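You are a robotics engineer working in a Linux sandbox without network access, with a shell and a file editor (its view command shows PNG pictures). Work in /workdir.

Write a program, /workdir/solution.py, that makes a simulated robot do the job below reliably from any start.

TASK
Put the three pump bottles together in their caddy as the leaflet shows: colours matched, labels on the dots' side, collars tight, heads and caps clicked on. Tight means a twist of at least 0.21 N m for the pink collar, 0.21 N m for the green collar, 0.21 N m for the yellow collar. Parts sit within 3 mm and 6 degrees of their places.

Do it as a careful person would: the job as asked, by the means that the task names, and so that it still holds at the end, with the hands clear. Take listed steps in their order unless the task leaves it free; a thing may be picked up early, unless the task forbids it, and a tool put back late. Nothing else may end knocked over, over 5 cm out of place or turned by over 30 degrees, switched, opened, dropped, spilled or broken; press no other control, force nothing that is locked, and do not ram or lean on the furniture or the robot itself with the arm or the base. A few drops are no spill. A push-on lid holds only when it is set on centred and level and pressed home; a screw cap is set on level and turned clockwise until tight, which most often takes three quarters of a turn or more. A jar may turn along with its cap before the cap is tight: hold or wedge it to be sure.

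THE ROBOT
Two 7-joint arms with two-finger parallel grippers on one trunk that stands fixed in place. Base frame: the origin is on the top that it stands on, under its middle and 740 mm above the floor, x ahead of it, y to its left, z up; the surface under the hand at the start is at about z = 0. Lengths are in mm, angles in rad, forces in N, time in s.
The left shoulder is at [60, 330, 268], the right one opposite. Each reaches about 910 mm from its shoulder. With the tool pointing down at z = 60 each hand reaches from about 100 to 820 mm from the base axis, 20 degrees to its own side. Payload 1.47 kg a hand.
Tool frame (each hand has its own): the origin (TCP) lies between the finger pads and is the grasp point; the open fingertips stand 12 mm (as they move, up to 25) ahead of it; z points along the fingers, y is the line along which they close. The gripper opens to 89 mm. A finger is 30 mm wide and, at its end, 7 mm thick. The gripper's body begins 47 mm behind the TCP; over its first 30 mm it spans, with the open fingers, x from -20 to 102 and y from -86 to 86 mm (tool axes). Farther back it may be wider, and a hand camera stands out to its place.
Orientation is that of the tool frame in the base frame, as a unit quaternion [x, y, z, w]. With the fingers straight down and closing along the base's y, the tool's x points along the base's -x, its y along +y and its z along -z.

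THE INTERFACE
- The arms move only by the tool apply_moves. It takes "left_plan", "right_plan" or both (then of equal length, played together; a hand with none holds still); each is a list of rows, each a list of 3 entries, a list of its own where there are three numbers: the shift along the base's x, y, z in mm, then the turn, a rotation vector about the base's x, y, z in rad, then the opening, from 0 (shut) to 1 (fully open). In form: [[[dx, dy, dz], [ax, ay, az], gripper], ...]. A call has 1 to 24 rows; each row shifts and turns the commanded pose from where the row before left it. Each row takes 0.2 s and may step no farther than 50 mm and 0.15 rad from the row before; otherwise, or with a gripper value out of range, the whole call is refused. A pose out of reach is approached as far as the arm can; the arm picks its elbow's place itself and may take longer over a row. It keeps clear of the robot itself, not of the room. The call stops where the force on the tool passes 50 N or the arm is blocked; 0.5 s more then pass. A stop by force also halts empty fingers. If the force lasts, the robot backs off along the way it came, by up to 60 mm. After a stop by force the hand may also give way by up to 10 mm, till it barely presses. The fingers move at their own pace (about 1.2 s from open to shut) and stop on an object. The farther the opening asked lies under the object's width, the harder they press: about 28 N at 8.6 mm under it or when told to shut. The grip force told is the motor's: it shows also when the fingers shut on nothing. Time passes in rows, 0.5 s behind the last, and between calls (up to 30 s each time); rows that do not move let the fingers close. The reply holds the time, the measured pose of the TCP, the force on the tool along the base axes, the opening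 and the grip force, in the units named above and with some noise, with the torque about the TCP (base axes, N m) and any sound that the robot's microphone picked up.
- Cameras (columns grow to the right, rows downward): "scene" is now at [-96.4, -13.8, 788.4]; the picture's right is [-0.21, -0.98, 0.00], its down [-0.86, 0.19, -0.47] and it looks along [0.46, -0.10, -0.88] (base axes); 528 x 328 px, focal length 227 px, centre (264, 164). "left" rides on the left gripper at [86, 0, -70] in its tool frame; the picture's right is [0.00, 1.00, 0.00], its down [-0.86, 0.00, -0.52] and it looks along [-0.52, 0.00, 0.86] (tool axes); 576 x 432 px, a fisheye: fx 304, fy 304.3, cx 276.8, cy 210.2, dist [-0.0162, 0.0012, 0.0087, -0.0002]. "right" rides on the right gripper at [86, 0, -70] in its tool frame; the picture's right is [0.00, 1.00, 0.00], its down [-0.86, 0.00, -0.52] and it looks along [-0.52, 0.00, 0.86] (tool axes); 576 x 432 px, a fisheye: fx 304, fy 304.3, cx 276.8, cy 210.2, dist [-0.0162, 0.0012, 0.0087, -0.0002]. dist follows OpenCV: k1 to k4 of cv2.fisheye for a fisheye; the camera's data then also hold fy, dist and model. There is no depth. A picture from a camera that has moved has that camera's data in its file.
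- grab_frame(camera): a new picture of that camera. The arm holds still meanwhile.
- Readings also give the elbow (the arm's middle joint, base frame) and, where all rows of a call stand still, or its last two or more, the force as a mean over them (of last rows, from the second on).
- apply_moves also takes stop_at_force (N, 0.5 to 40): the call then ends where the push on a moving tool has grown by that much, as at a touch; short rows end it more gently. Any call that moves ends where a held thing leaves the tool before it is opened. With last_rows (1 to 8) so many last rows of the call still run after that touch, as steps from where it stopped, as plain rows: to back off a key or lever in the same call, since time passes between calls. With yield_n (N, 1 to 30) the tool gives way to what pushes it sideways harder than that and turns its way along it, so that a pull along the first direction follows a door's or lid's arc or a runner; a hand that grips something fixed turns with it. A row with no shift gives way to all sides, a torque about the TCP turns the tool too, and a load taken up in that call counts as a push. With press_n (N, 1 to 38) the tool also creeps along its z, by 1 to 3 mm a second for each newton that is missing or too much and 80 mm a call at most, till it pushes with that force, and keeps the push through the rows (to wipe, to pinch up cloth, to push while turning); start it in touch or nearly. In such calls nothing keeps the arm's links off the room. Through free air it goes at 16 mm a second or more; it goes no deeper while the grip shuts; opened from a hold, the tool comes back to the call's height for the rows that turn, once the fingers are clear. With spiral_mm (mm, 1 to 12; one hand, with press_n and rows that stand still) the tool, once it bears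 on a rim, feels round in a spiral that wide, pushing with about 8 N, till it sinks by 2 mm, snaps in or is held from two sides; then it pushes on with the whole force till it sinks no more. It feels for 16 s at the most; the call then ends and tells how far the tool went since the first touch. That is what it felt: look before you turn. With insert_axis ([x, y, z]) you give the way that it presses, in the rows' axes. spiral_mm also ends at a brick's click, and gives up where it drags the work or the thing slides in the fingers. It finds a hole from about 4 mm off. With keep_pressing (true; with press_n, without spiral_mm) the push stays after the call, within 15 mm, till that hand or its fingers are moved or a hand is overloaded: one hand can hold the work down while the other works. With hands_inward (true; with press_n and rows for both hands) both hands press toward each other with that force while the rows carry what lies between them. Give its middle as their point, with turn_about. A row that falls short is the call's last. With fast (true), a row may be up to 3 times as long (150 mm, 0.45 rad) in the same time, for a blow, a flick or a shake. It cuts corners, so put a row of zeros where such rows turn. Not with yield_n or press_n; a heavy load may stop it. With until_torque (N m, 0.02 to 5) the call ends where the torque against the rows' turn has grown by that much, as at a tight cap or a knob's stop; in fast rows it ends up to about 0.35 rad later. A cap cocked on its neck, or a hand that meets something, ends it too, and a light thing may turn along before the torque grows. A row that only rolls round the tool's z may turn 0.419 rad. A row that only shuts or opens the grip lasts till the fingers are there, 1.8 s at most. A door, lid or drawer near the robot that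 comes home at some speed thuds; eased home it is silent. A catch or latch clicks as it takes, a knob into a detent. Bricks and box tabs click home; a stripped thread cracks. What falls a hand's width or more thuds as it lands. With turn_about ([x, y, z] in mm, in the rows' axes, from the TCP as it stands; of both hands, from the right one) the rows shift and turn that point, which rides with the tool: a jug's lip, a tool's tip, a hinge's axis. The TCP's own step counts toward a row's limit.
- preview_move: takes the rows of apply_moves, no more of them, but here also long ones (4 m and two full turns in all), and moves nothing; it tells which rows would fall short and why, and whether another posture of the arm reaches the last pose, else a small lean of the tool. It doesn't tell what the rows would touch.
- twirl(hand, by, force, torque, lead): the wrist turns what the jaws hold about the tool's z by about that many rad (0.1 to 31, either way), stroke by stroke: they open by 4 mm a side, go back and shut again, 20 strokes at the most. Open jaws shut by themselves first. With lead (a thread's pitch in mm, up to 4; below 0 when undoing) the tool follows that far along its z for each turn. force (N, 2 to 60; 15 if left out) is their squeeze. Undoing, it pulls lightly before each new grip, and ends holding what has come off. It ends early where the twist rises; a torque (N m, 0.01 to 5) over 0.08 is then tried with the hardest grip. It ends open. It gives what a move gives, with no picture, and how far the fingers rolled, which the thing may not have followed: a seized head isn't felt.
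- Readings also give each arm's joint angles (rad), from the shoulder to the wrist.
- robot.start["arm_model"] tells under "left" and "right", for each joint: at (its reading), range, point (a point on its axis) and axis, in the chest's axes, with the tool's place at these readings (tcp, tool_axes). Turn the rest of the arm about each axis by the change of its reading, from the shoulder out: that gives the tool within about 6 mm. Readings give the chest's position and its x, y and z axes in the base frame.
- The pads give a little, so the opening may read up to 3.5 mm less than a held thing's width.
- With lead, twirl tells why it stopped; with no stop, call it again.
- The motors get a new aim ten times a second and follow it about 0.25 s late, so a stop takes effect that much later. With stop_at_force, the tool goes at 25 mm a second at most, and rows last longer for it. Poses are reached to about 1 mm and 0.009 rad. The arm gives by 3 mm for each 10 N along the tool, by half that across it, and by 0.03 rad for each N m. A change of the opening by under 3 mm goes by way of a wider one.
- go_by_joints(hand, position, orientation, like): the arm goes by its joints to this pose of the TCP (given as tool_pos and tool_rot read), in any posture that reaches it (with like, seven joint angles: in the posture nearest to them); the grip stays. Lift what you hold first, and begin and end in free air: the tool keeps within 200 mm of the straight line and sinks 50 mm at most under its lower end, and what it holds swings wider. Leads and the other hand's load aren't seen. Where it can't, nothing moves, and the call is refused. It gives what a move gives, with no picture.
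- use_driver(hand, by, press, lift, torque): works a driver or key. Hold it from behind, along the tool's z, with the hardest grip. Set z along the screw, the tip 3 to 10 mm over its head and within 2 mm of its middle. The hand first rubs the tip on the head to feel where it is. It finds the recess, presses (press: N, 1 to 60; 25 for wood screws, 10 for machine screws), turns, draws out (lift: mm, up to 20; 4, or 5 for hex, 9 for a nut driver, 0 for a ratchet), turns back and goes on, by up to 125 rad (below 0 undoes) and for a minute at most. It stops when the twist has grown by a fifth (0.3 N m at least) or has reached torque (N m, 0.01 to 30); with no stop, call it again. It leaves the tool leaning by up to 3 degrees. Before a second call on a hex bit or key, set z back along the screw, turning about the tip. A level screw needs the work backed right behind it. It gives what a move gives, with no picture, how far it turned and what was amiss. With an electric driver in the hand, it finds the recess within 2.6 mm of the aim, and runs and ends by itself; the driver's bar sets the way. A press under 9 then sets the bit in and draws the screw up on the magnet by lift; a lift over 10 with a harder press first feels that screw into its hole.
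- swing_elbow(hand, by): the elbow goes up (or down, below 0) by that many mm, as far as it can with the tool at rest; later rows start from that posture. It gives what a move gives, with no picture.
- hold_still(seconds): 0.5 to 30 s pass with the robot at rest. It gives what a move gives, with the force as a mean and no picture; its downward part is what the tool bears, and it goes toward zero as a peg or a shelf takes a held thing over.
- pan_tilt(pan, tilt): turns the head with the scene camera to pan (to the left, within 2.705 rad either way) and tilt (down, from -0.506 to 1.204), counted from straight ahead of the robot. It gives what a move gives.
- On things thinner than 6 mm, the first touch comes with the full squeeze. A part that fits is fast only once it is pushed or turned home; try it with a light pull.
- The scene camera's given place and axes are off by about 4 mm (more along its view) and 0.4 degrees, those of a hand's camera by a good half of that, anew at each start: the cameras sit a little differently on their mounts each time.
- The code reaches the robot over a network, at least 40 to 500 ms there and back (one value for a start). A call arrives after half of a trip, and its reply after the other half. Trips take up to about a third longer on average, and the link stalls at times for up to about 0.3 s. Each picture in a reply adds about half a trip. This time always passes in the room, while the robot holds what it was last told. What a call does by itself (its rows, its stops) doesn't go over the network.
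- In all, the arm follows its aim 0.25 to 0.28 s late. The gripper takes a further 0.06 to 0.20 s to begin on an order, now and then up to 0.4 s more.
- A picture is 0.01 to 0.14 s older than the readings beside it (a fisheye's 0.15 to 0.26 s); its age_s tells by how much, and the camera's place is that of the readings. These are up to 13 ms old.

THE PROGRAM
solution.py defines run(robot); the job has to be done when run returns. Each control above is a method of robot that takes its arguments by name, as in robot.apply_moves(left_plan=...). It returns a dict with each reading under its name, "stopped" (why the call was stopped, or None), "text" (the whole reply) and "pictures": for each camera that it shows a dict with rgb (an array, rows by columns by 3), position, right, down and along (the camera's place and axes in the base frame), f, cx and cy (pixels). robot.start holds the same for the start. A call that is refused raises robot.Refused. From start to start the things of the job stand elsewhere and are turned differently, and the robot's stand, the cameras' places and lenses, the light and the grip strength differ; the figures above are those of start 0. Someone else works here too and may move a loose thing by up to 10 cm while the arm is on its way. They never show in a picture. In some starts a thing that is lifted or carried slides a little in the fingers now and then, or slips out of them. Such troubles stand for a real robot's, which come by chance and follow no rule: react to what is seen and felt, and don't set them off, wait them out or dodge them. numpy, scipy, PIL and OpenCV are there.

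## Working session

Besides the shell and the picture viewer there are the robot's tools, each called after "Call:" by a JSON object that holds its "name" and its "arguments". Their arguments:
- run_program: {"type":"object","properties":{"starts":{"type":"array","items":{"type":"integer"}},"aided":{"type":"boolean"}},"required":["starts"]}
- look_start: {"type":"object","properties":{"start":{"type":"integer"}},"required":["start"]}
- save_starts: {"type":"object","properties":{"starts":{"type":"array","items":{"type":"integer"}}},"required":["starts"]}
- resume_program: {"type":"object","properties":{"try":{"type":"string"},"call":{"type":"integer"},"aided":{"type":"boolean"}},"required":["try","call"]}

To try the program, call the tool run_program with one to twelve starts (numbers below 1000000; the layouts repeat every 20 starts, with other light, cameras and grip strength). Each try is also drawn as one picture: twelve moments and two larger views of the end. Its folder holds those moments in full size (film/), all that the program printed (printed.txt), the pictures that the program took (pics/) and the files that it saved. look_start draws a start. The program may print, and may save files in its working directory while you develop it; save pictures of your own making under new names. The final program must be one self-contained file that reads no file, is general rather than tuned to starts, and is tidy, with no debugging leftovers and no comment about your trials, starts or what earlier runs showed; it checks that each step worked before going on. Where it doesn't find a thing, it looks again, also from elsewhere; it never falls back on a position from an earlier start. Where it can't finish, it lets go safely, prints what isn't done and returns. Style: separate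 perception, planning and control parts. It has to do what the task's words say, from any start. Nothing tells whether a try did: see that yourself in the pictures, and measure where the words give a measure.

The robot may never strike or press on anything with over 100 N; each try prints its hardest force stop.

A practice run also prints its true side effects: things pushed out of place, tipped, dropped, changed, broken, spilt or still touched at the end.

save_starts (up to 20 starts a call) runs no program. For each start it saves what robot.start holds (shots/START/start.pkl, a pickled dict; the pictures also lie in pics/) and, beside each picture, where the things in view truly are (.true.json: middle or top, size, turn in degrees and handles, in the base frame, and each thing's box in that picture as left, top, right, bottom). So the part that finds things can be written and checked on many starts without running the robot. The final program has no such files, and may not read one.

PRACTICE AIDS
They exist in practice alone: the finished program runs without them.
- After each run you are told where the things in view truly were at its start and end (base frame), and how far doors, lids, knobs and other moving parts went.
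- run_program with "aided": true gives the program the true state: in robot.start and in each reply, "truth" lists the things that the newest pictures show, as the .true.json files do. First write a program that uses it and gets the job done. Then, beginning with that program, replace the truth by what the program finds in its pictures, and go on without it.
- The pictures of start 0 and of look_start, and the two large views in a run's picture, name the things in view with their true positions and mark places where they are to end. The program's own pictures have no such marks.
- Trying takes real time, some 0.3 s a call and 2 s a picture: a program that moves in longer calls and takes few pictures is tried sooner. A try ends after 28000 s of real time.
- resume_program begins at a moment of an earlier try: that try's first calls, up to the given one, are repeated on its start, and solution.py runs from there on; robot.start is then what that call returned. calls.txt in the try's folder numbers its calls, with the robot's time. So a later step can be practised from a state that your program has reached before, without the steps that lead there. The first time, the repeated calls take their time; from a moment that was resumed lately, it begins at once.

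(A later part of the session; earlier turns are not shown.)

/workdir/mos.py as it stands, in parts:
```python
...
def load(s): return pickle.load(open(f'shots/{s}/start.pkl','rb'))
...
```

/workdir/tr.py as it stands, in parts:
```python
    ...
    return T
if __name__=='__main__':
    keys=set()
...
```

Call:
{"name": "run_program", "arguments": {"starts": [15], "aided": true}}

```text
start 15: the program ran to its end; ended at 118 s after 93 calls; force stops 0; side effects: none; picture: runs/004_start15/film.png
truly, at the start (base frame, mm): bottle caddy middle [395.0, 0.0, 20.0], turned -90.0 degrees; pink bottle middle [128.0, 426.0, 53.0], turned -38.0 degrees; pink pump middle [463.0, -360.0, 83.0], turned -90.0 degrees; green bottle middle [641.0, 333.0, 53.0], turned -74.0 degrees; green pump middle [463.0, -220.0, 83.0], turned -90.0 degrees; yellow bottle middle [488.0, 320.0, 61.0], turned 162.0 degrees; yellow pump middle [463.0, -290.0, 83.0], turned -90.0 degrees; pink collar middle [183.0, -349.0, 9.0], turned 71.0 degrees; pink pump head middle [208.0, -62.0, 8.0], turned 161.0 degrees; pink travel cap middle [218.0, 120.0, 32.0], turned -92.0 degrees; green collar middle [422.0, -445.0, 9.0], turned -82.0 degrees; green pump head middle [385.0, -187.0, 16.0], turned -101.0 degrees; green travel cap middle [473.0, 120.0, 32.0], turned 104.0 degrees; yellow collar middle [291.0, -49.0, 9.0], turned -139.0 degrees; yellow pump head middle [222.0, -130.0, 8.0], turned 138.0 degrees; yellow travel cap middle [299.0, 114.0, 32.0], turned 19.0 degrees
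truly, at the end (base frame, mm): bottle caddy middle [395.0, 0.0, 20.0], turned -90.0 degrees; pink pump middle [463.0, -360.0, 83.0], turned -90.0 degrees; green pump middle [463.0, -220.0, 83.0], turned -90.0 degrees; yellow bottle middle [488.0, 320.0, 61.0], turned 162.0 degrees; yellow pump middle [463.0, -290.0, 83.0], turned -90.0 degrees; pink collar middle [183.0, -349.0, 9.0], turned 71.0 degrees; pink pump head middle [208.0, -62.0, 8.0], turned 161.0 degrees; pink travel cap middle [218.0, 120.0, 32.0], turned -92.0 degrees; green collar middle [422.0, -445.0, 9.0], turned -82.0 degrees; green pump head middle [385.0, -187.0, 16.0], turned -101.0 degrees; green travel cap middle [473.0, 120.0, 32.0], turned 104.0 degrees; yellow collar middle [291.0, -49.0, 9.0], turned -139.0 degrees; yellow pump head middle [222.0, -130.0, 8.0], turned 138.0 degrees; yellow travel cap middle [299.0, 114.0, 32.0], turned 19.0 degrees; pump board middle [375.0, -290.0, 58.0], turned -90.0 degrees; bottle board middle [375.0, 290.0, 4.0], turned -90.0 degrees
.7, 178.7]
grip_front0 18.7 [0.8 4.9 2.9] [2.377, -2.016, -0.806, 2.389, -1.356, 1.426, -3.065] [288.8, -495.7, 178.7]
grip_side0 23.0 [0.8 5.  2.9] [2.377, -2.016, -0.806, 2.389, -1.356, 1.426, -3.065] [288.8, -495.7, 178.7]
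grip_side0b 25.6 [0.8 5.  2.9] [2.377, -2.016, -0.806, 2.389, -1.356, 1.426, -3.065] [288.8, -495.7, 178.7]
cal0.0 33.3 [4.5 5.8 1.5] [2.45, -1.119, -1.216, 2.222, -0.951, 1.6, -1.443] [286.5, -454.3, 415.2]
cal1.2 37.1 [0.9 5.1 3.7] [2.541, -1.295, -1.166, 2.232, -1.117, 1.766, -2.538] [315.2, -444.9, 368.0]
cal2.4 40.4 [2.6 5.7 3. ] [3.005, -2.019, -0.763, 2.238, -1.548, 2.515, -3.063] [341.8, -331.8, 175.5]
calb 43.0 [-1.2  7.5  3.8] [2.566, -1.963, -1.143, 2.604, -1.464, 2.175, -2.997] [320.4, -440.0, 171.9]
calc 46.7 [1.5 4.9 2.7] [2.45, -1.576, -1.236, 2.555, -1.264, 1.824, -1.862] [316.4, -478.7, 283.0]
cald 50.4 [1.5 5.6 2.9] [2.342, -1.484, -1.264, 2.574, -1.196, 1.656, -0.75] [297.7, -502.9, 307.9]
cale 53.8 [1.3 4.9 2.7] [2.251, -1.389, -1.267, 2.623, -1.175, 1.508, 0.103] [278.3, -520.6, 335.1]
caddytop 57.1 [2.5 4.7 3. ] [2.656, -1.405, -1.433, 2.054, -1.295, 1.634, -0.965] [339.1, -417.4, 320.0]
caddytop2 61.5 [1.  5.1 1.8] [2.698, -1.473, -1.384, 2.072, -1.408, 1.752, -2.477] [344.1, -406.5, 305.6]
post 66.9 [-18.2   9.1  -2.7] [2.758, -2.023, -0.92, 2.429, -1.117, 2.061, -3.06] [332.3, -397.2, 168.2]
leafside 73.1 [-19.9   9.7  -1.9] [2.22, -1.766, -0.892, 1.759, -1.363, 1.911, -2.965] [270.0, -537.0, 241.7]
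rack0 76.4 [-18.3   8.5  -3.6] [2.138, -1.538, -0.932, 2.053, -1.276, 2.087, -1.972] [254.4, -553.0, 308.6]
rack1 79.6 [-17.3   8.9  -2.3] [2.063, -1.511, -1.119, 1.983, -1.203, 2.084, -1.281] [238.7, -564.7, 308.4]
rack2 82.9 [-17.9   9.   -3.8] [1.3, -1.669, -1.326, 2.955, -2.033, 1.426, -1.157] [31.1, -624.3, 252.6]
b0 87.7 [-1.   0.2  2.7] [1.967, -1.717, -1.07, 2.145, -1.419, 2.068, -2.173] [216.3, 584.7, 252.6]
b1 91.2 [ 0.1 -0.4 -0.1] [2.117, -1.93, -0.909, 2.136, -1.557, 2.313, -3.061] [242.8, 551.4, 198.0]
b2 96.4 [ 0.4  0.  -1.1] [1.911, -1.602, -1.122, 2.147, -1.342, 1.962, -0.902] [201.0, 590.4, 279.8]
b3 100.2 [ 1.   1.3 -0.7] [1.021, -1.59, -1.696, 3.019, -2.477, 1.065, -1.438] [-49.7, 607.9, 258.5]
c0 105.8 [ 1.9 -0.8 -1.4] [2.131, -1.293, -1.248, 2.606, -1.15, 1.487, -2.428] [248.4, 540.1, 366.3]
c1 110.0 [ 1.  -0.7  0.2] [2.033, -1.047, -1.236, 2.628, -1.028, 1.267, -1.025] [216.6, 529.0, 429.0]
c2 115.4 [ -0.3   1.5 -33.6] [0.997, -2.016, -1.696, 3.084, -1.412, 1.492, -3.06] [-38.4, 576.9, 134.6]
```

```bash
cd /workdir && head -5 runs/004_start15/printed.txt; cat > sh.py <<'E'
import sys,pickle,cv2,numpy as np
# sh.py run scale cols names...
def mosaic(ims,cols,out='a'):
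    H=max(i.shape[0] for i in ims);W=max(i.shape[1] for i in ims)
    rows=(len(ims)+cols-1)//cols
    M=np.zeros((H*rows,W*cols,3),np.uint8)
    for k,i in enumerate(ims): M[k//cols*H:k//cols*H+i.shape[0],k%cols*W:k%cols*W+i.shape[1]]=i
    cv2.imwrite('v/'+out+'.png',M)
if __name__=='__main__':
    S=pickle.load(open(sys.argv[1]+'/shots.pkl','rb')); sc=float(sys.argv[2]); cols=int(sys.argv[3]); ims=[]
    for n in sys.argv[4:]:
        crop=None
        if '@' in n: n,c=n.split('@'); crop=list(map(int,c.split(',')))
        s=[s for s in S if s[0]==n][0]; im=s[2]['rgb'][...,::-1]
        if crop: im=im[crop[1]:crop[3],crop[0]:crop[2]]
        im=np.ascontiguousarray(cv2.resize(im[::-1,::-1],None,fx=sc,fy=sc,interpolation=cv2.INTER_CUBIC)); cv2.putText(im,n,(3,12),0,0.45,(0,255,255),1); ims.append(im)
    mosaic(ims,cols)
E
python3 sh.py runs/004_start15 1.0 3 grip_side grip_front grip_front45 grip_front0 grip_side0b post leafside rack2 b3
```

```text
grip_side 6.9 [0.8 5.1 2.8] [2.377, -2.016, -0.805, 2.389, -1.356, 1.426, -3.065] [288.0, -497.8, 176.8]
grip_front 11.3 [0.8 4.8 2.9] [2.377, -2.016, -0.806, 2.389, -1.356, 1.426, -3.065] [286.0, -498.5, 176.0]
grip_front45 15.1 [0.8 4.9 2.9] [2.377, -2.016, -0.806, 2.389, -1.356, 1.426, -3.065] [288.8, -495.7, 178.7]
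grip_front0 18.7 [0.8 4.9 2.9] [2.377, -2.016, -0.806, 2.389, -1.356, 1.426, -3.065] [288.8, -495.7, 178.7]
grip_side0 23.0 [0.8 5.  2.9] [2.377, -2.016, -0.806, 2.389, -1.356, 1.426, -3.065] [288.8, -495.7, 178.7]
```

View /workdir/v/a.png

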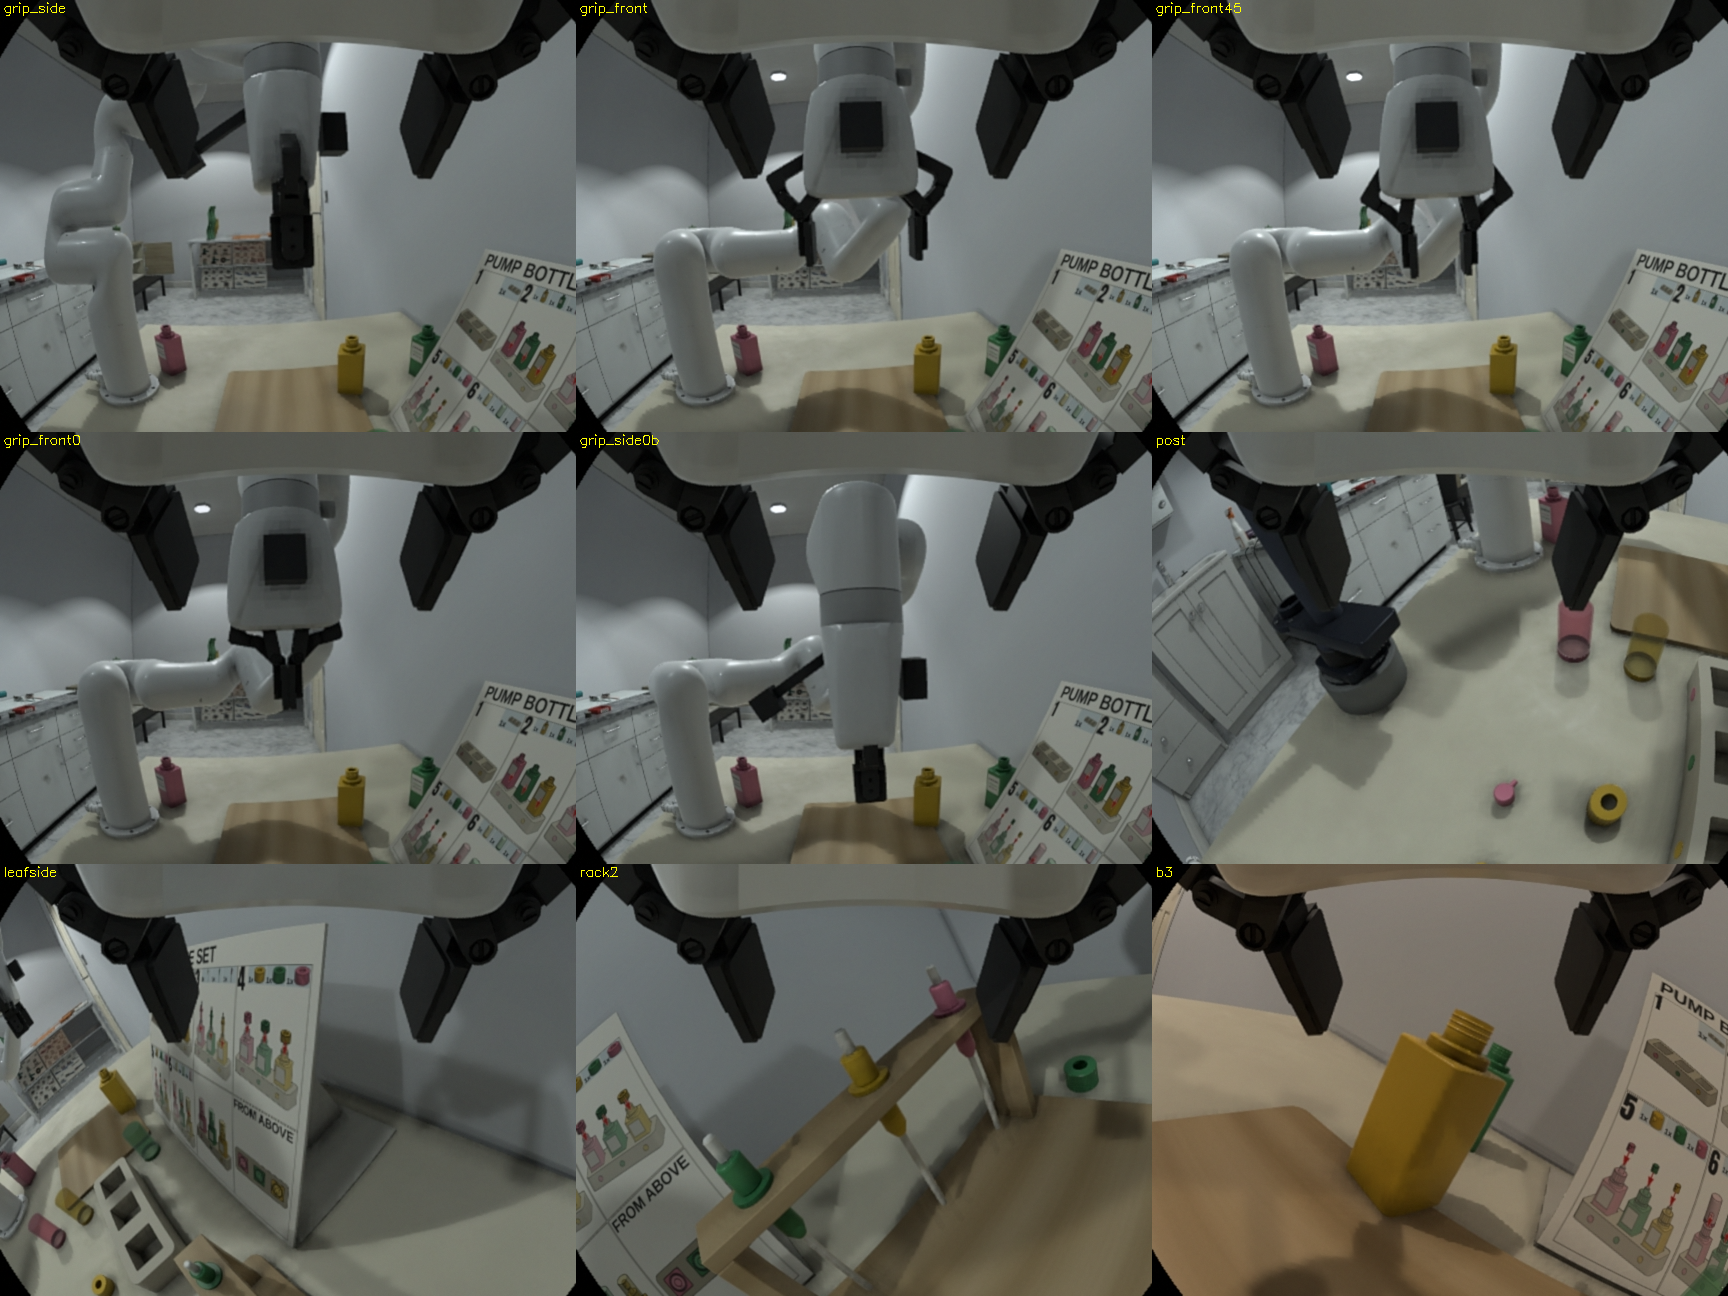

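```bash
cd /workdir && cat > k.py <<'E'
import pickle,numpy as np
from scipy.spatial.transform import Rotation as Rot
np.set_printoptions(precision=3,suppress=True,linewidth=200)
for s in range(0,20):
    d=pickle.load(open(f'shots/{s}/start.pkl','rb'))
    o=[]
    for h in('left','right'):
        p=d['pictures'][h]; m=d['arm_model'][h]
        R=np.array(m['tool_axes']).T; t=np.array(m['tcp'])+d['chest position']
        Rc=np.array([p['right'],p['down'],p['along']]).T
        o.append(f"{R.T@(p['position']-t)} {(R.T@Rc)[:,2]} {p['f']} {p['cx']} {p['cy']}")
    if s<8: print(s,*o,p['dist'],p['rgb'].shape)
for s in range(20):
    d=pickle.load(open(f'shots/{s}/start.pkl','rb'))
    print(s,d['left_tool_pos'],d['left_joint angles'],d['right_tool_pos'],d['right_joint angles'],d['arm_model']['left']['point'][0],d['arm_model']['right']['point'][0],d['chest position'][2])
E
python3 k.py
```

```text
0 [ 85.23    0.557 -69.685] [-0.518 -0.     0.855] 304.0 276.8 210.2 [ 85.5   0.6 -70.6] [-0.518 -0.     0.855] 304.0 276.8 210.2 [-0.016  0.001  0.009 -0.   ] (432, 576, 3)
1 [ 85.816   0.915 -69.703] [-0.518  0.001  0.855] 304.0 276.8 210.2 [ 85.8     0.534 -70.7  ] [-0.519  0.001  0.855] 304.0 276.8 210.2 [-0.016  0.001  0.009 -0.   ] (432, 576, 3)
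2 [ 85.307  -0.066 -69.791] [-0.517  0.     0.856] 304.0 276.8 210.2 [ 85.05    0.225 -70.859] [-0.517  0.001  0.856] 304.0 276.8 210.2 [-0.016  0.001  0.009 -0.   ] (432, 576, 3)
3 [ 84.9     0.642 -69.4  ] [-0.516 -0.001  0.856] 304.0 276.8 210.2 [ 85.586   0.627 -70.817] [-0.517 -0.     0.856] 304.0 276.8 210.2 [-0.016  0.001  0.009 -0.   ] (432, 576, 3)
4 [ 86.6    -0.474 -69.8  ] [-0.517 -0.001  0.856] 304.0 276.8 210.2 [ 86.058  -0.48  -70.952] [-0.517 -0.     0.856] 304.0 276.8 210.2 [-0.016  0.001  0.009 -0.   ] (432, 576, 3)
5 [ 86.007   0.591 -69.391] [-0.516  0.     0.857] 304.0 276.8 210.2 [ 85.993   0.298 -70.609] [-0.516 -0.     0.856] 304.0 276.8 210.2 [-0.016  0.001  0.009 -0.   ] (432, 576, 3)
6 [ 86.028   0.873 -69.866] [-0.517 -0.     0.856] 304.0 276.8 210.2 [ 85.9     0.633 -71.   ] [-0.517 -0.     0.856] 304.0 276.8 210.2 [-0.016  0.001  0.009 -0.   ] (432, 576, 3)
7 [ 86.021   0.884 -69.374] [-0.517  0.002  0.856] 304.0 276.8 210.2 [ 86.23    0.224 -70.786] [-0.516  0.002  0.856] 304.0 276.8 210.2 [-0.016  0.001  0.009 -0.   ] (432, 576, 3)
0 [407.2, 220.1, 319.7] [1.454, -0.677, -0.834, 2.135, -0.485, 1.51, -2.367] [444.3, -130.0, 274.9] [0.915, -0.162, -0.405, 2.066, -0.068, 1.225, -2.606] [60.0, 330.0, 0.0] [60.0, -330.0, 0.0] 268.0
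1 [402.7, 228.4, 289.8] [1.421, -0.714, -0.85, 2.234, -0.52, 1.447, -2.358] [385.0, -71.3, 303.8] [0.714, -0.216, -0.038, 2.053, -0.009, 1.306, -2.463] [60.0, 330.0, 0.0] [60.0, -330.0, 0.0] 267.9
2 [442.5, 463.5, 288.5] [-1.232, -0.363, 0.775, 2.117, 0.26, 1.299, 2.58] [389.9, 37.8, 299.1] [0.766, 0.049, 0.075, 1.78, -0.003, 1.312, -2.299] [60.0, 330.0, 0.0] [60.0, -330.0, 0.0] 267.8
3 [412.2, 210.6, 322.5] [0.656, -0.379, -0.271, 2.131, -0.101, 1.379, -2.717] [427.7, -176.7, 266.6] [1.435, -0.449, -0.89, 2.187, -0.361, 1.267, -2.435] [60.0, 330.0, 0.0] [60.0, -330.0, 0.0] 268.0
4 [433.5, 472.0, 291.5] [-1.169, -0.36, 0.695, 2.129, 0.236, 1.302, 2.571] [462.1, -25.2, 372.3] [0.485, 0.106, 0.178, 1.501, -0.019, 1.534, -2.48] [60.0, 330.0, 0.0] [60.0, -330.0, 0.0] 267.9
5 [385.7, 67.7, 292.3] [0.721, -0.204, -0.038, 2.072, -0.009, 1.274, -2.457] [433.7, -330.1, 292.3] [1.19, -0.675, -0.908, 2.178, -0.52, 1.442, -2.662] [60.0, 330.0, 0.0] [60.0, -330.0, 0.0] 268.1
6 [397.9, 356.2, 330.9] [-1.733, -1.215, 0.831, 2.101, 0.84, 1.95, 2.162] [390.3, -31.1, 275.1] [0.66, -0.106, 0.073, 2.023, 0.009, 1.225, -2.414] [60.0, 330.0, 0.0] [60.0, -330.0, 0.0] 267.8
7 [361.4, 150.5, 357.1] [1.211, -0.504, -0.501, 2.075, -0.234, 1.518, -2.365] [549.7, -330.1, 216.1] [1.829, -0.702, -1.534, 1.937, -0.731, 1.316, -2.613] [60.0, 330.0, 0.0] [60.0, -330.0, 0.0] 268.1
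8 [442.2, 357.2, 341.2] [-1.108, -0.515, 0.794, 2.028, 0.36, 1.494, 2.73] [462.7, -14.2, 372.4] [0.482, 0.136, 0.204, 1.464, -0.028, 1.543, -2.456] [60.0, 330.0, 0.0] [60.0, -330.0, 0.0] 267.7
9 [470.4, 470.4, 351.0] [-1.169, -0.213, 0.744, 1.85, 0.145, 1.45, 2.688] [388.5, -49.0, 308.5] [0.635, -0.161, 0.066, 1.983, 0.01, 1.319, -2.443] [60.0, 330.0, 0.0] [60.0, -330.0, 0.0] 267.8
10 [483.2, 108.7, 277.2] [0.4, 0.0, 0.082, 1.899, 0.0, 1.243, -2.66] [280.3, -664.3, 292.9] [-1.033, -0.264, 0.04, 2.128, 0.01, 1.278, 2.145] [60.0, 330.0, 0.0] [60.0, -330.0, 0.0] 268.1
11 [388.5, 48.2, 332.1] [0.567, -0.159, 0.131, 1.911, 0.021, 1.386, -2.45] [257.5, -678.3, 295.5] [-1.051, -0.265, -0.003, 2.121, -0.002, 1.285, 2.087] [60.0, 330.0, 0.0] [60.0, -330.0, 0.0] 268.1
12 [397.8, 236.4, 313.2] [1.428, -0.75, -0.819, 2.185, -0.524, 1.529, -2.353] [377.7, -103.6, 311.7] [0.829, -0.309, -0.18, 2.108, -0.056, 1.337, -2.471] [60.0, 330.0, 0.0] [60.0, -330.0, 0.0] 267.9
13 [427.1, 178.5, 286.9] [0.682, -0.284, -0.257, 2.154, -0.075, 1.264, -2.683] [436.5, -153.8, 268.5] [1.454, -0.349, -0.897, 2.133, -0.286, 1.244, -2.463] [60.0, 330.0, 0.0] [60.0, -330.0, 0.0] 268.1
14 [437.4, 151.0, 293.9] [0.7, -0.213, -0.232, 2.07, -0.051, 1.279, -2.655] [357.2, -160.4, 351.7] [1.114, -0.52, -0.44, 2.117, -0.213, 1.504, -2.402] [60.0, 330.0, 0.0] [60.0, -330.0, 0.0] 267.9
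15 [433.9, 244.6, 333.9] [1.295, -0.534, -0.819, 2.047, -0.382, 1.485, -2.557] [385.0, -71.5, 302.3] [0.686, -0.216, -0.012, 2.056, -0.003, 1.302, -2.468] [60.0, 330.0, 0.0] [60.0, -330.0, 0.0] 268.1
16 [450.6, 105.0, 280.9] [0.476, -0.091, 0.044, 1.988, 0.003, 1.244, -2.621] [413.4, -208.0, 278.5] [1.382, -0.583, -0.845, 2.225, -0.436, 1.349, -2.414] [60.0, 330.0, 0.0] [60.0, -330.0, 0.0] 268.0
17 [386.9, 254.1, 364.9] [1.201, -0.66, -0.653, 2.075, -0.382, 1.614, -2.503] [382.8, -82.6, 330.8] [0.768, -0.248, -0.099, 2.004, -0.024, 1.384, -2.466] [60.0, 330.0, 0.0] [60.0, -330.0, 0.0] 268.0
18 [396.1, 239.4, 330.5] [1.438, -0.757, -0.801, 2.14, -0.518, 1.581, -2.351] [378.4, -101.3, 312.6] [0.833, -0.302, -0.18, 2.101, -0.054, 1.337, -2.47] [60.0, 330.0, 0.0] [60.0, -330.0, 0.0] 268.0
19 [383.8, 78.1, 349.7] [0.817, -0.232, -0.134, 1.932, -0.031, 1.438, -2.452] [393.7, -243.0, 285.0] [1.306, -0.719, -0.791, 2.283, -0.494, 1.428, -2.412] [60.0, 330.0, 0.0] [60.0, -330.0, 0.0] 268.0
```

```bash
cd /workdir && cat > k.py <<'E'
import pickle,numpy as np
from scipy.spatial.transform import Rotation as Rot
np.set_printoptions(precision=3,suppress=True,linewidth=200)
S=pickle.load(open('runs/004_start15/shots.pkl','rb'))
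d=pickle.load(open(f'shots/15/start.pkl','rb'))
def fk(h,q):
    m=d['arm_model'][h]; R=np.eye(3); t=np.zeros(3)
    for p,a,q0,qi in zip(m['point'],m['axis'],m['at'],q):
        a=np.array(a);p=np.array(p);Ri=Rot.from_rotvec(a/np.linalg.norm(a)*(qi-q0)).as_matrix()
        t=t+R@(p-Ri@p); R=R@Ri
    return R@np.array(m['tcp'])+t+[0,0,268], R@np.array(m['tool_axes']).T
for n,h,p,tr,l in S:
    R=Rot.from_quat(l[h+'_tool_rot']).as_matrix(); t=np.array(l[h+'_tool_pos'])
    Rc=np.array([p['right'],p['down'],p['along']]).T
    tf,Rf=fk(h,l[h+'_joint angles'])
    print('%-12s'%n,R.T@(p['position']-t),(R.T@Rc)[:,2],(R.T@Rc)[0,0].round(3),'fk',tf-t,Rot.from_matrix(R.T@Rf).as_rotvec(),Rf.T@(p['position']-tf),p['age_s'])
print([t for t in S[-1][3] if 'board' in t['name']])
E
python3 k.py
```

```text
grip_side    [ 85.544  -0.685 -70.843] [-0.516  0.     0.857] 0.0 fk [ 0.138 -0.169  0.074] [-0.001  0.001 -0.001] [ 85.561  -0.359 -70.623] 0.22
grip_front   [ 85.452  -0.78  -70.894] [-0.516  0.     0.857] 0.0 fk [ 0.073 -0.267 -0.217] [-0.002  0.001 -0.001] [ 85.219  -0.473 -70.691] 0.221
grip_front45 [ 85.507  -0.789 -70.977] [-0.516  0.     0.857] 0.0 fk [ 0.073 -0.167 -0.217] [-0.002  0.001 -0.001] [ 85.33   -0.49  -70.857] 0.236
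grip_front0  [ 85.507  -0.789 -70.977] [-0.516  0.     0.857] 0.0 fk [ 0.073 -0.167 -0.217] [-0.002  0.001 -0.001] [ 85.33   -0.49  -70.857] 0.218
grip_side0   [ 85.452  -0.78  -70.894] [-0.516  0.     0.857] 0.0 fk [ 0.073 -0.067 -0.217] [-0.002  0.001 -0.001] [ 85.33   -0.49  -70.857] 0.229
grip_side0b  [ 85.452  -0.78  -70.894] [-0.516  0.     0.857] 0.0 fk [ 0.073 -0.067 -0.217] [-0.002  0.001 -0.001] [ 85.33   -0.49  -70.857] 0.246
cal0.0       [ 85.315  -0.243 -70.596] [-0.518 -0.001  0.855] -0.001 fk [-0.322  0.254  0.342] [-0.001 -0.001  0.   ] [ 84.913  -0.399 -70.312] 0.237
cal1.2       [ 85.645  -0.653 -70.754] [-0.517 -0.001  0.856] -0.0 fk [-0.52   0.452  0.2  ] [-0.    -0.001 -0.001] [ 85.764  -1.184 -70.574] 0.226
cal2.4       [ 86.054  -0.54  -70.893] [-0.517 -0.002  0.856] -0.002 fk [-0.174  0.075  0.227] [ 0.002 -0.001 -0.   ] [ 86.121  -0.802 -70.698] 0.246
calb         [ 85.974  -0.453 -70.613] [-0.516  0.     0.856] -0.0 fk [-0.404  0.072 -0.21 ] [-0.002  0.001 -0.001] [ 86.217  -0.623 -70.716] 0.239
calc         [ 85.396  -0.59  -70.722] [-0.516  0.     0.856] -0.001 fk [ 0.19  -0.327  0.024] [-0.     0.     0.001] [ 85.369  -0.294 -70.711] 0.228
cald         [ 84.775   0.114 -71.137] [-0.516  0.     0.857] -0.0 fk [-0.161 -0.006 -0.172] [-0.     0.003 -0.001] [ 84.875   0.251 -71.053] 0.216
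cale         [ 85.282   0.516 -70.683] [-0.516  0.     0.857] -0.001 fk [ 0.424  0.038 -0.242] [-0.001  0.003  0.002] [ 85.474  -0.047 -70.681] 0.236
caddytop     [ 85.065  -0.053 -70.636] [-0.517 -0.001  0.856] -0.003 fk [ 0.122 -0.306 -0.205] [ 0.    -0.     0.002] [ 85.329  -0.098 -70.858] 0.243
caddytop2    [ 85.728  -0.439 -70.72 ] [-0.517 -0.001  0.856] 0.0 fk [-0.422  0.2   -0.147] [-0.001 -0.    -0.002] [ 85.646  -0.711 -70.87 ] 0.234
post         [ 86.004  -0.073 -70.911] [-0.517 -0.002  0.856] -0.001 fk [-0.245  0.03   0.066] [ 0.001 -0.001 -0.   ] [ 86.044  -0.303 -71.056] 0.223
leafside     [ 85.546  -0.216 -70.579] [-0.517 -0.001  0.856] -0.001 fk [ 0.076 -0.098 -0.186] [ 0.001 -0.     0.001] [ 85.469  -0.187 -70.731] 0.215
rack0        [ 85.464  -0.128 -70.74 ] [-0.518 -0.001  0.856] -0.001 fk [0.057 0.603 0.03 ] [-0.001 -0.001 -0.001] [ 85.399  -0.533 -70.829] 0.245
rack1        [ 85.088  -0.183 -70.647] [-0.518  0.     0.855] -0.0 fk [-0.093 -0.177 -0.464] [ 0.001 -0.002 -0.001] [ 85.058  -0.035 -71.288] 0.231
rack2        [ 84.984   0.233 -69.95 ] [-0.517  0.001  0.856] -0.0 fk [ 0.175 -0.445  0.252] [-0.002 -0.     0.001] [ 85.504   0.338 -69.92 ] 0.218
b0           [ 85.36   -0.2   -70.171] [-0.517 -0.002  0.856] -0.002 fk [-0.104  0.024  0.498] [-0.001 -0.001  0.002] [ 85.193  -0.374 -69.751] 0.232
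b1           [ 84.952  -0.052 -69.9  ] [-0.517 -0.     0.856] -0.001 fk [ 0.019  0.414 -0.078] [-0.001  0.002 -0.   ] [ 84.797  -0.236 -69.783] 0.253
b2           [ 86.056  -0.308 -69.6  ] [-0.517 -0.001  0.856] -0.002 fk [-0.46  -0.219  0.374] [-0.    -0.001  0.002] [ 85.675  -0.83  -69.276] 0.247
b3           [ 86.207  -0.49  -69.662] [-0.516  0.     0.856] 0.001 fk [0.264 0.219 0.024] [-0.001 -0.    -0.001] [ 86.466  -0.432 -69.873] 0.256
c0           [ 84.94   -0.03  -69.944] [-0.518 -0.002  0.855] -0.003 fk [-0.464 -0.235  0.215] [ 0.001 -0.001  0.003] [ 84.77    0.135 -69.817] 0.246
c1           [ 85.57   -0.691 -69.386] [-0.517 -0.002  0.856] -0.001 fk [0.733 0.183 0.115] [ 0.002 -0.001 -0.002] [ 86.232  -0.344 -69.33 ] 0.259
c2           [ 85.49    0.103 -69.546] [-0.518 -0.001  0.855] 0.0 fk [ 0.219  0.889 -0.021] [-0.001 -0.001 -0.002] [ 84.996  -0.296 -69.123] 0.248
[{'name': 'bottle board', 'centre': [375.0, 290.0, 4.0], 'size': [250.0, 240.0, 8.0], 'yaw': -90.0, 'tilt': 0, 'foot_top_z': [0.0, 8.0]}]
```

```bash
mkdir -p /workdir/src && cd /workdir && cat > g0.py <<'E'
import pickle,numpy as np,cv2
from scipy.spatial.transform import Rotation as Rot
from scipy.optimize import least_squares
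from sh import mosaic
np.set_printoptions(precision=2,suppress=True,linewidth=200)
def rv(v): return Rot.from_rotvec(v).as_matrix()
class V:
    def __init__(s,n,h,p):
        s.n=n;s.h=h;s.p=p;s.rgb=p['rgb'].astype(np.float32);s.R0=np.array([p['right'],p['down'],p['along']]).T;s.t0=np.array(p['position']);s.cal(np.zeros(6))
    def cal(s,c): s.R=s.R0@rv(c[:3]/100); s.t=s.t0+s.R0@c[3:]
    def proj(s,P):
        c=(P-s.t)@s.R; r=np.hypot(c[...,0],c[...,1])+1e-9; th=np.arctan2(r,c[...,2]); k=s.p['dist']; t2=th*th
        d=th*(1+t2*(k[0]+t2*(k[1]+t2*(k[2]+t2*k[3]))))/r
        return np.stack([s.p['f']*d*c[...,0]+s.p['cx'],s.p['fy']*d*c[...,1]+s.p['cy']],-1)
    def ray(s,uv):
        uv=np.array(uv,float); x=(uv[...,0]-s.p['cx'])/s.p['f']; y=(uv[...,1]-s.p['cy'])/s.p['fy']; d=np.hypot(x,y)+1e-9; th=d.copy(); k=s.p['dist']
        for _ in range(8): t2=th*th; th=d/(1+t2*(k[0]+t2*(k[1]+t2*(k[2]+t2*k[3]))))
        return np.stack([np.sin(th)*x/d,np.sin(th)*y/d,np.cos(th)],-1)@s.R.T
    def ortho(s,o,a,b,w,h,res):
        X,Y=np.meshgrid(np.arange(0,w,res),np.arange(0,h,res)); P=np.array(o)+X[...,None]*np.array(a)+Y[...,None]*np.array(b)
        uv=s.proj(P).astype(np.float32); return cv2.remap(s.p['rgb'],uv[...,0],uv[...,1],cv2.INTER_CUBIC)[...,::-1].copy()
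def load(run): return {n:V(n,h,p) for n,h,p,_,_ in pickle.load(open(run+'/shots.pkl','rb'))}
def grid(im,res,x0,y0,step=10,sx=1,sy=-1):
    for k in range(-40,60):
        x=int(round((k*step-x0)*sx/res)); y=int(round((k*step-y0)*sy/res))
        if 0<=x<im.shape[1]: cv2.line(im,(x,0),(x,8),(0,255,255),1); cv2.putText(im,str(k*step),(x-8,20),0,0.33,(0,255,255),1); 
        if 0<=y<im.shape[0]: cv2.line(im,(0,y),(8,y),(0,255,255),1); cv2.putText(im,str(k*step),(10,y+3),0,0.33,(0,255,255),1)
        for j in range(-40,60):
            y2=int(round((j*step-y0)*sy/res))
            if 0<=x<im.shape[1] and 0<=y2<im.shape[0]: im[y2,x]=(0,255,255)
    return im
E
cat > k.py <<'E'
from g0 import *
W=load('runs/004_start15')
ims=[]
res=0.5
# gripper side (plane y=130), front
ims.append(grid(W['grip_side0b'].ortho([380-130,130,200+260],[1,0,0],[0,0,-1],220,300,res),res,-130,260,20))
for n in('grip_front','grip_front45','grip_front0'):
    ims.append(grid(W[n].ortho([380-110,130,300+260],[1,0,0],[0,0,-1],220,300,res),res,-110,260,20))
ims=[np.clip((i/255.)**0.7*255,0,255).astype(np.uint8) for i in ims]
mosaic(ims,4)
E
python3 k.py
```

```text
(no output)
```

View /workdir/v/a.png

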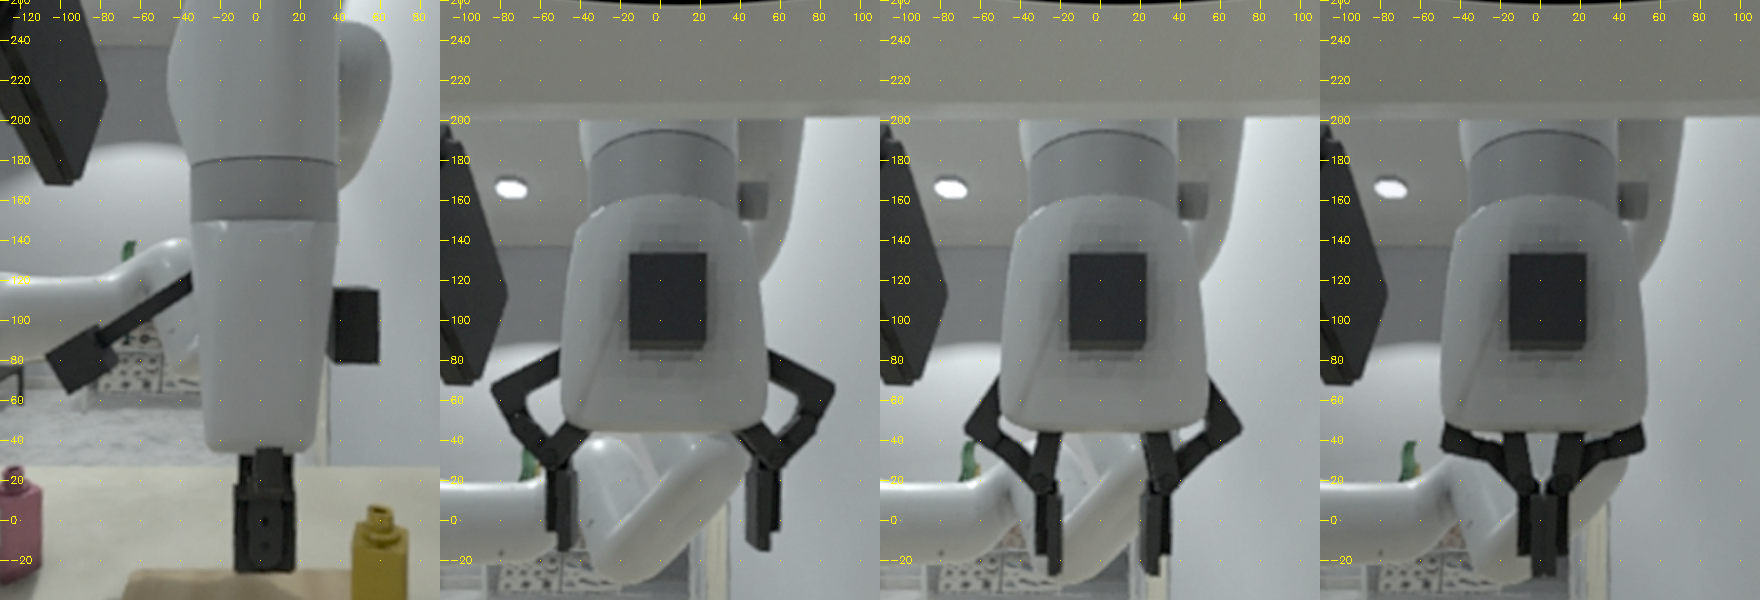

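```bash
cd /workdir && cat > k.py <<'E'
from g0 import *
W=load('runs/004_start15'); U={i:V(i,h,p) for i,(n,h,p,_,_) in enumerate(pickle.load(open('runs/003_start1/shots.pkl','rb')))}
def side(v,c,w,z0,z1,res,step=10):
    d=np.array([c[0],c[1],0])-v.t; d[2]=0; d/=np.linalg.norm(d); a=np.array([d[1],-d[0],0])
    return grid(v.ortho(np.array([c[0],c[1],z1])-a*w/2,a,[0,0,-1],w,z1-z0,res),res,-w/2,z1,step)
ims=[side(W['b3'],(488,320),80,0,130,0.2),side(U[6],(463,-290),80,20,150,0.2),side(W['c2'],(299,114),80,-30,100,0.2),
 grid(W['caddytop'].ortho([395-50,-130,40],[1,0,0],[0,1,0],100,260,0.4),0.4,-50,-130,10,1,1),side(U[6],(463,-290),240,0,160,0.25)[:,:400]]
mosaic(ims,5)
E
python3 k.py
```

```text
(no output)
```

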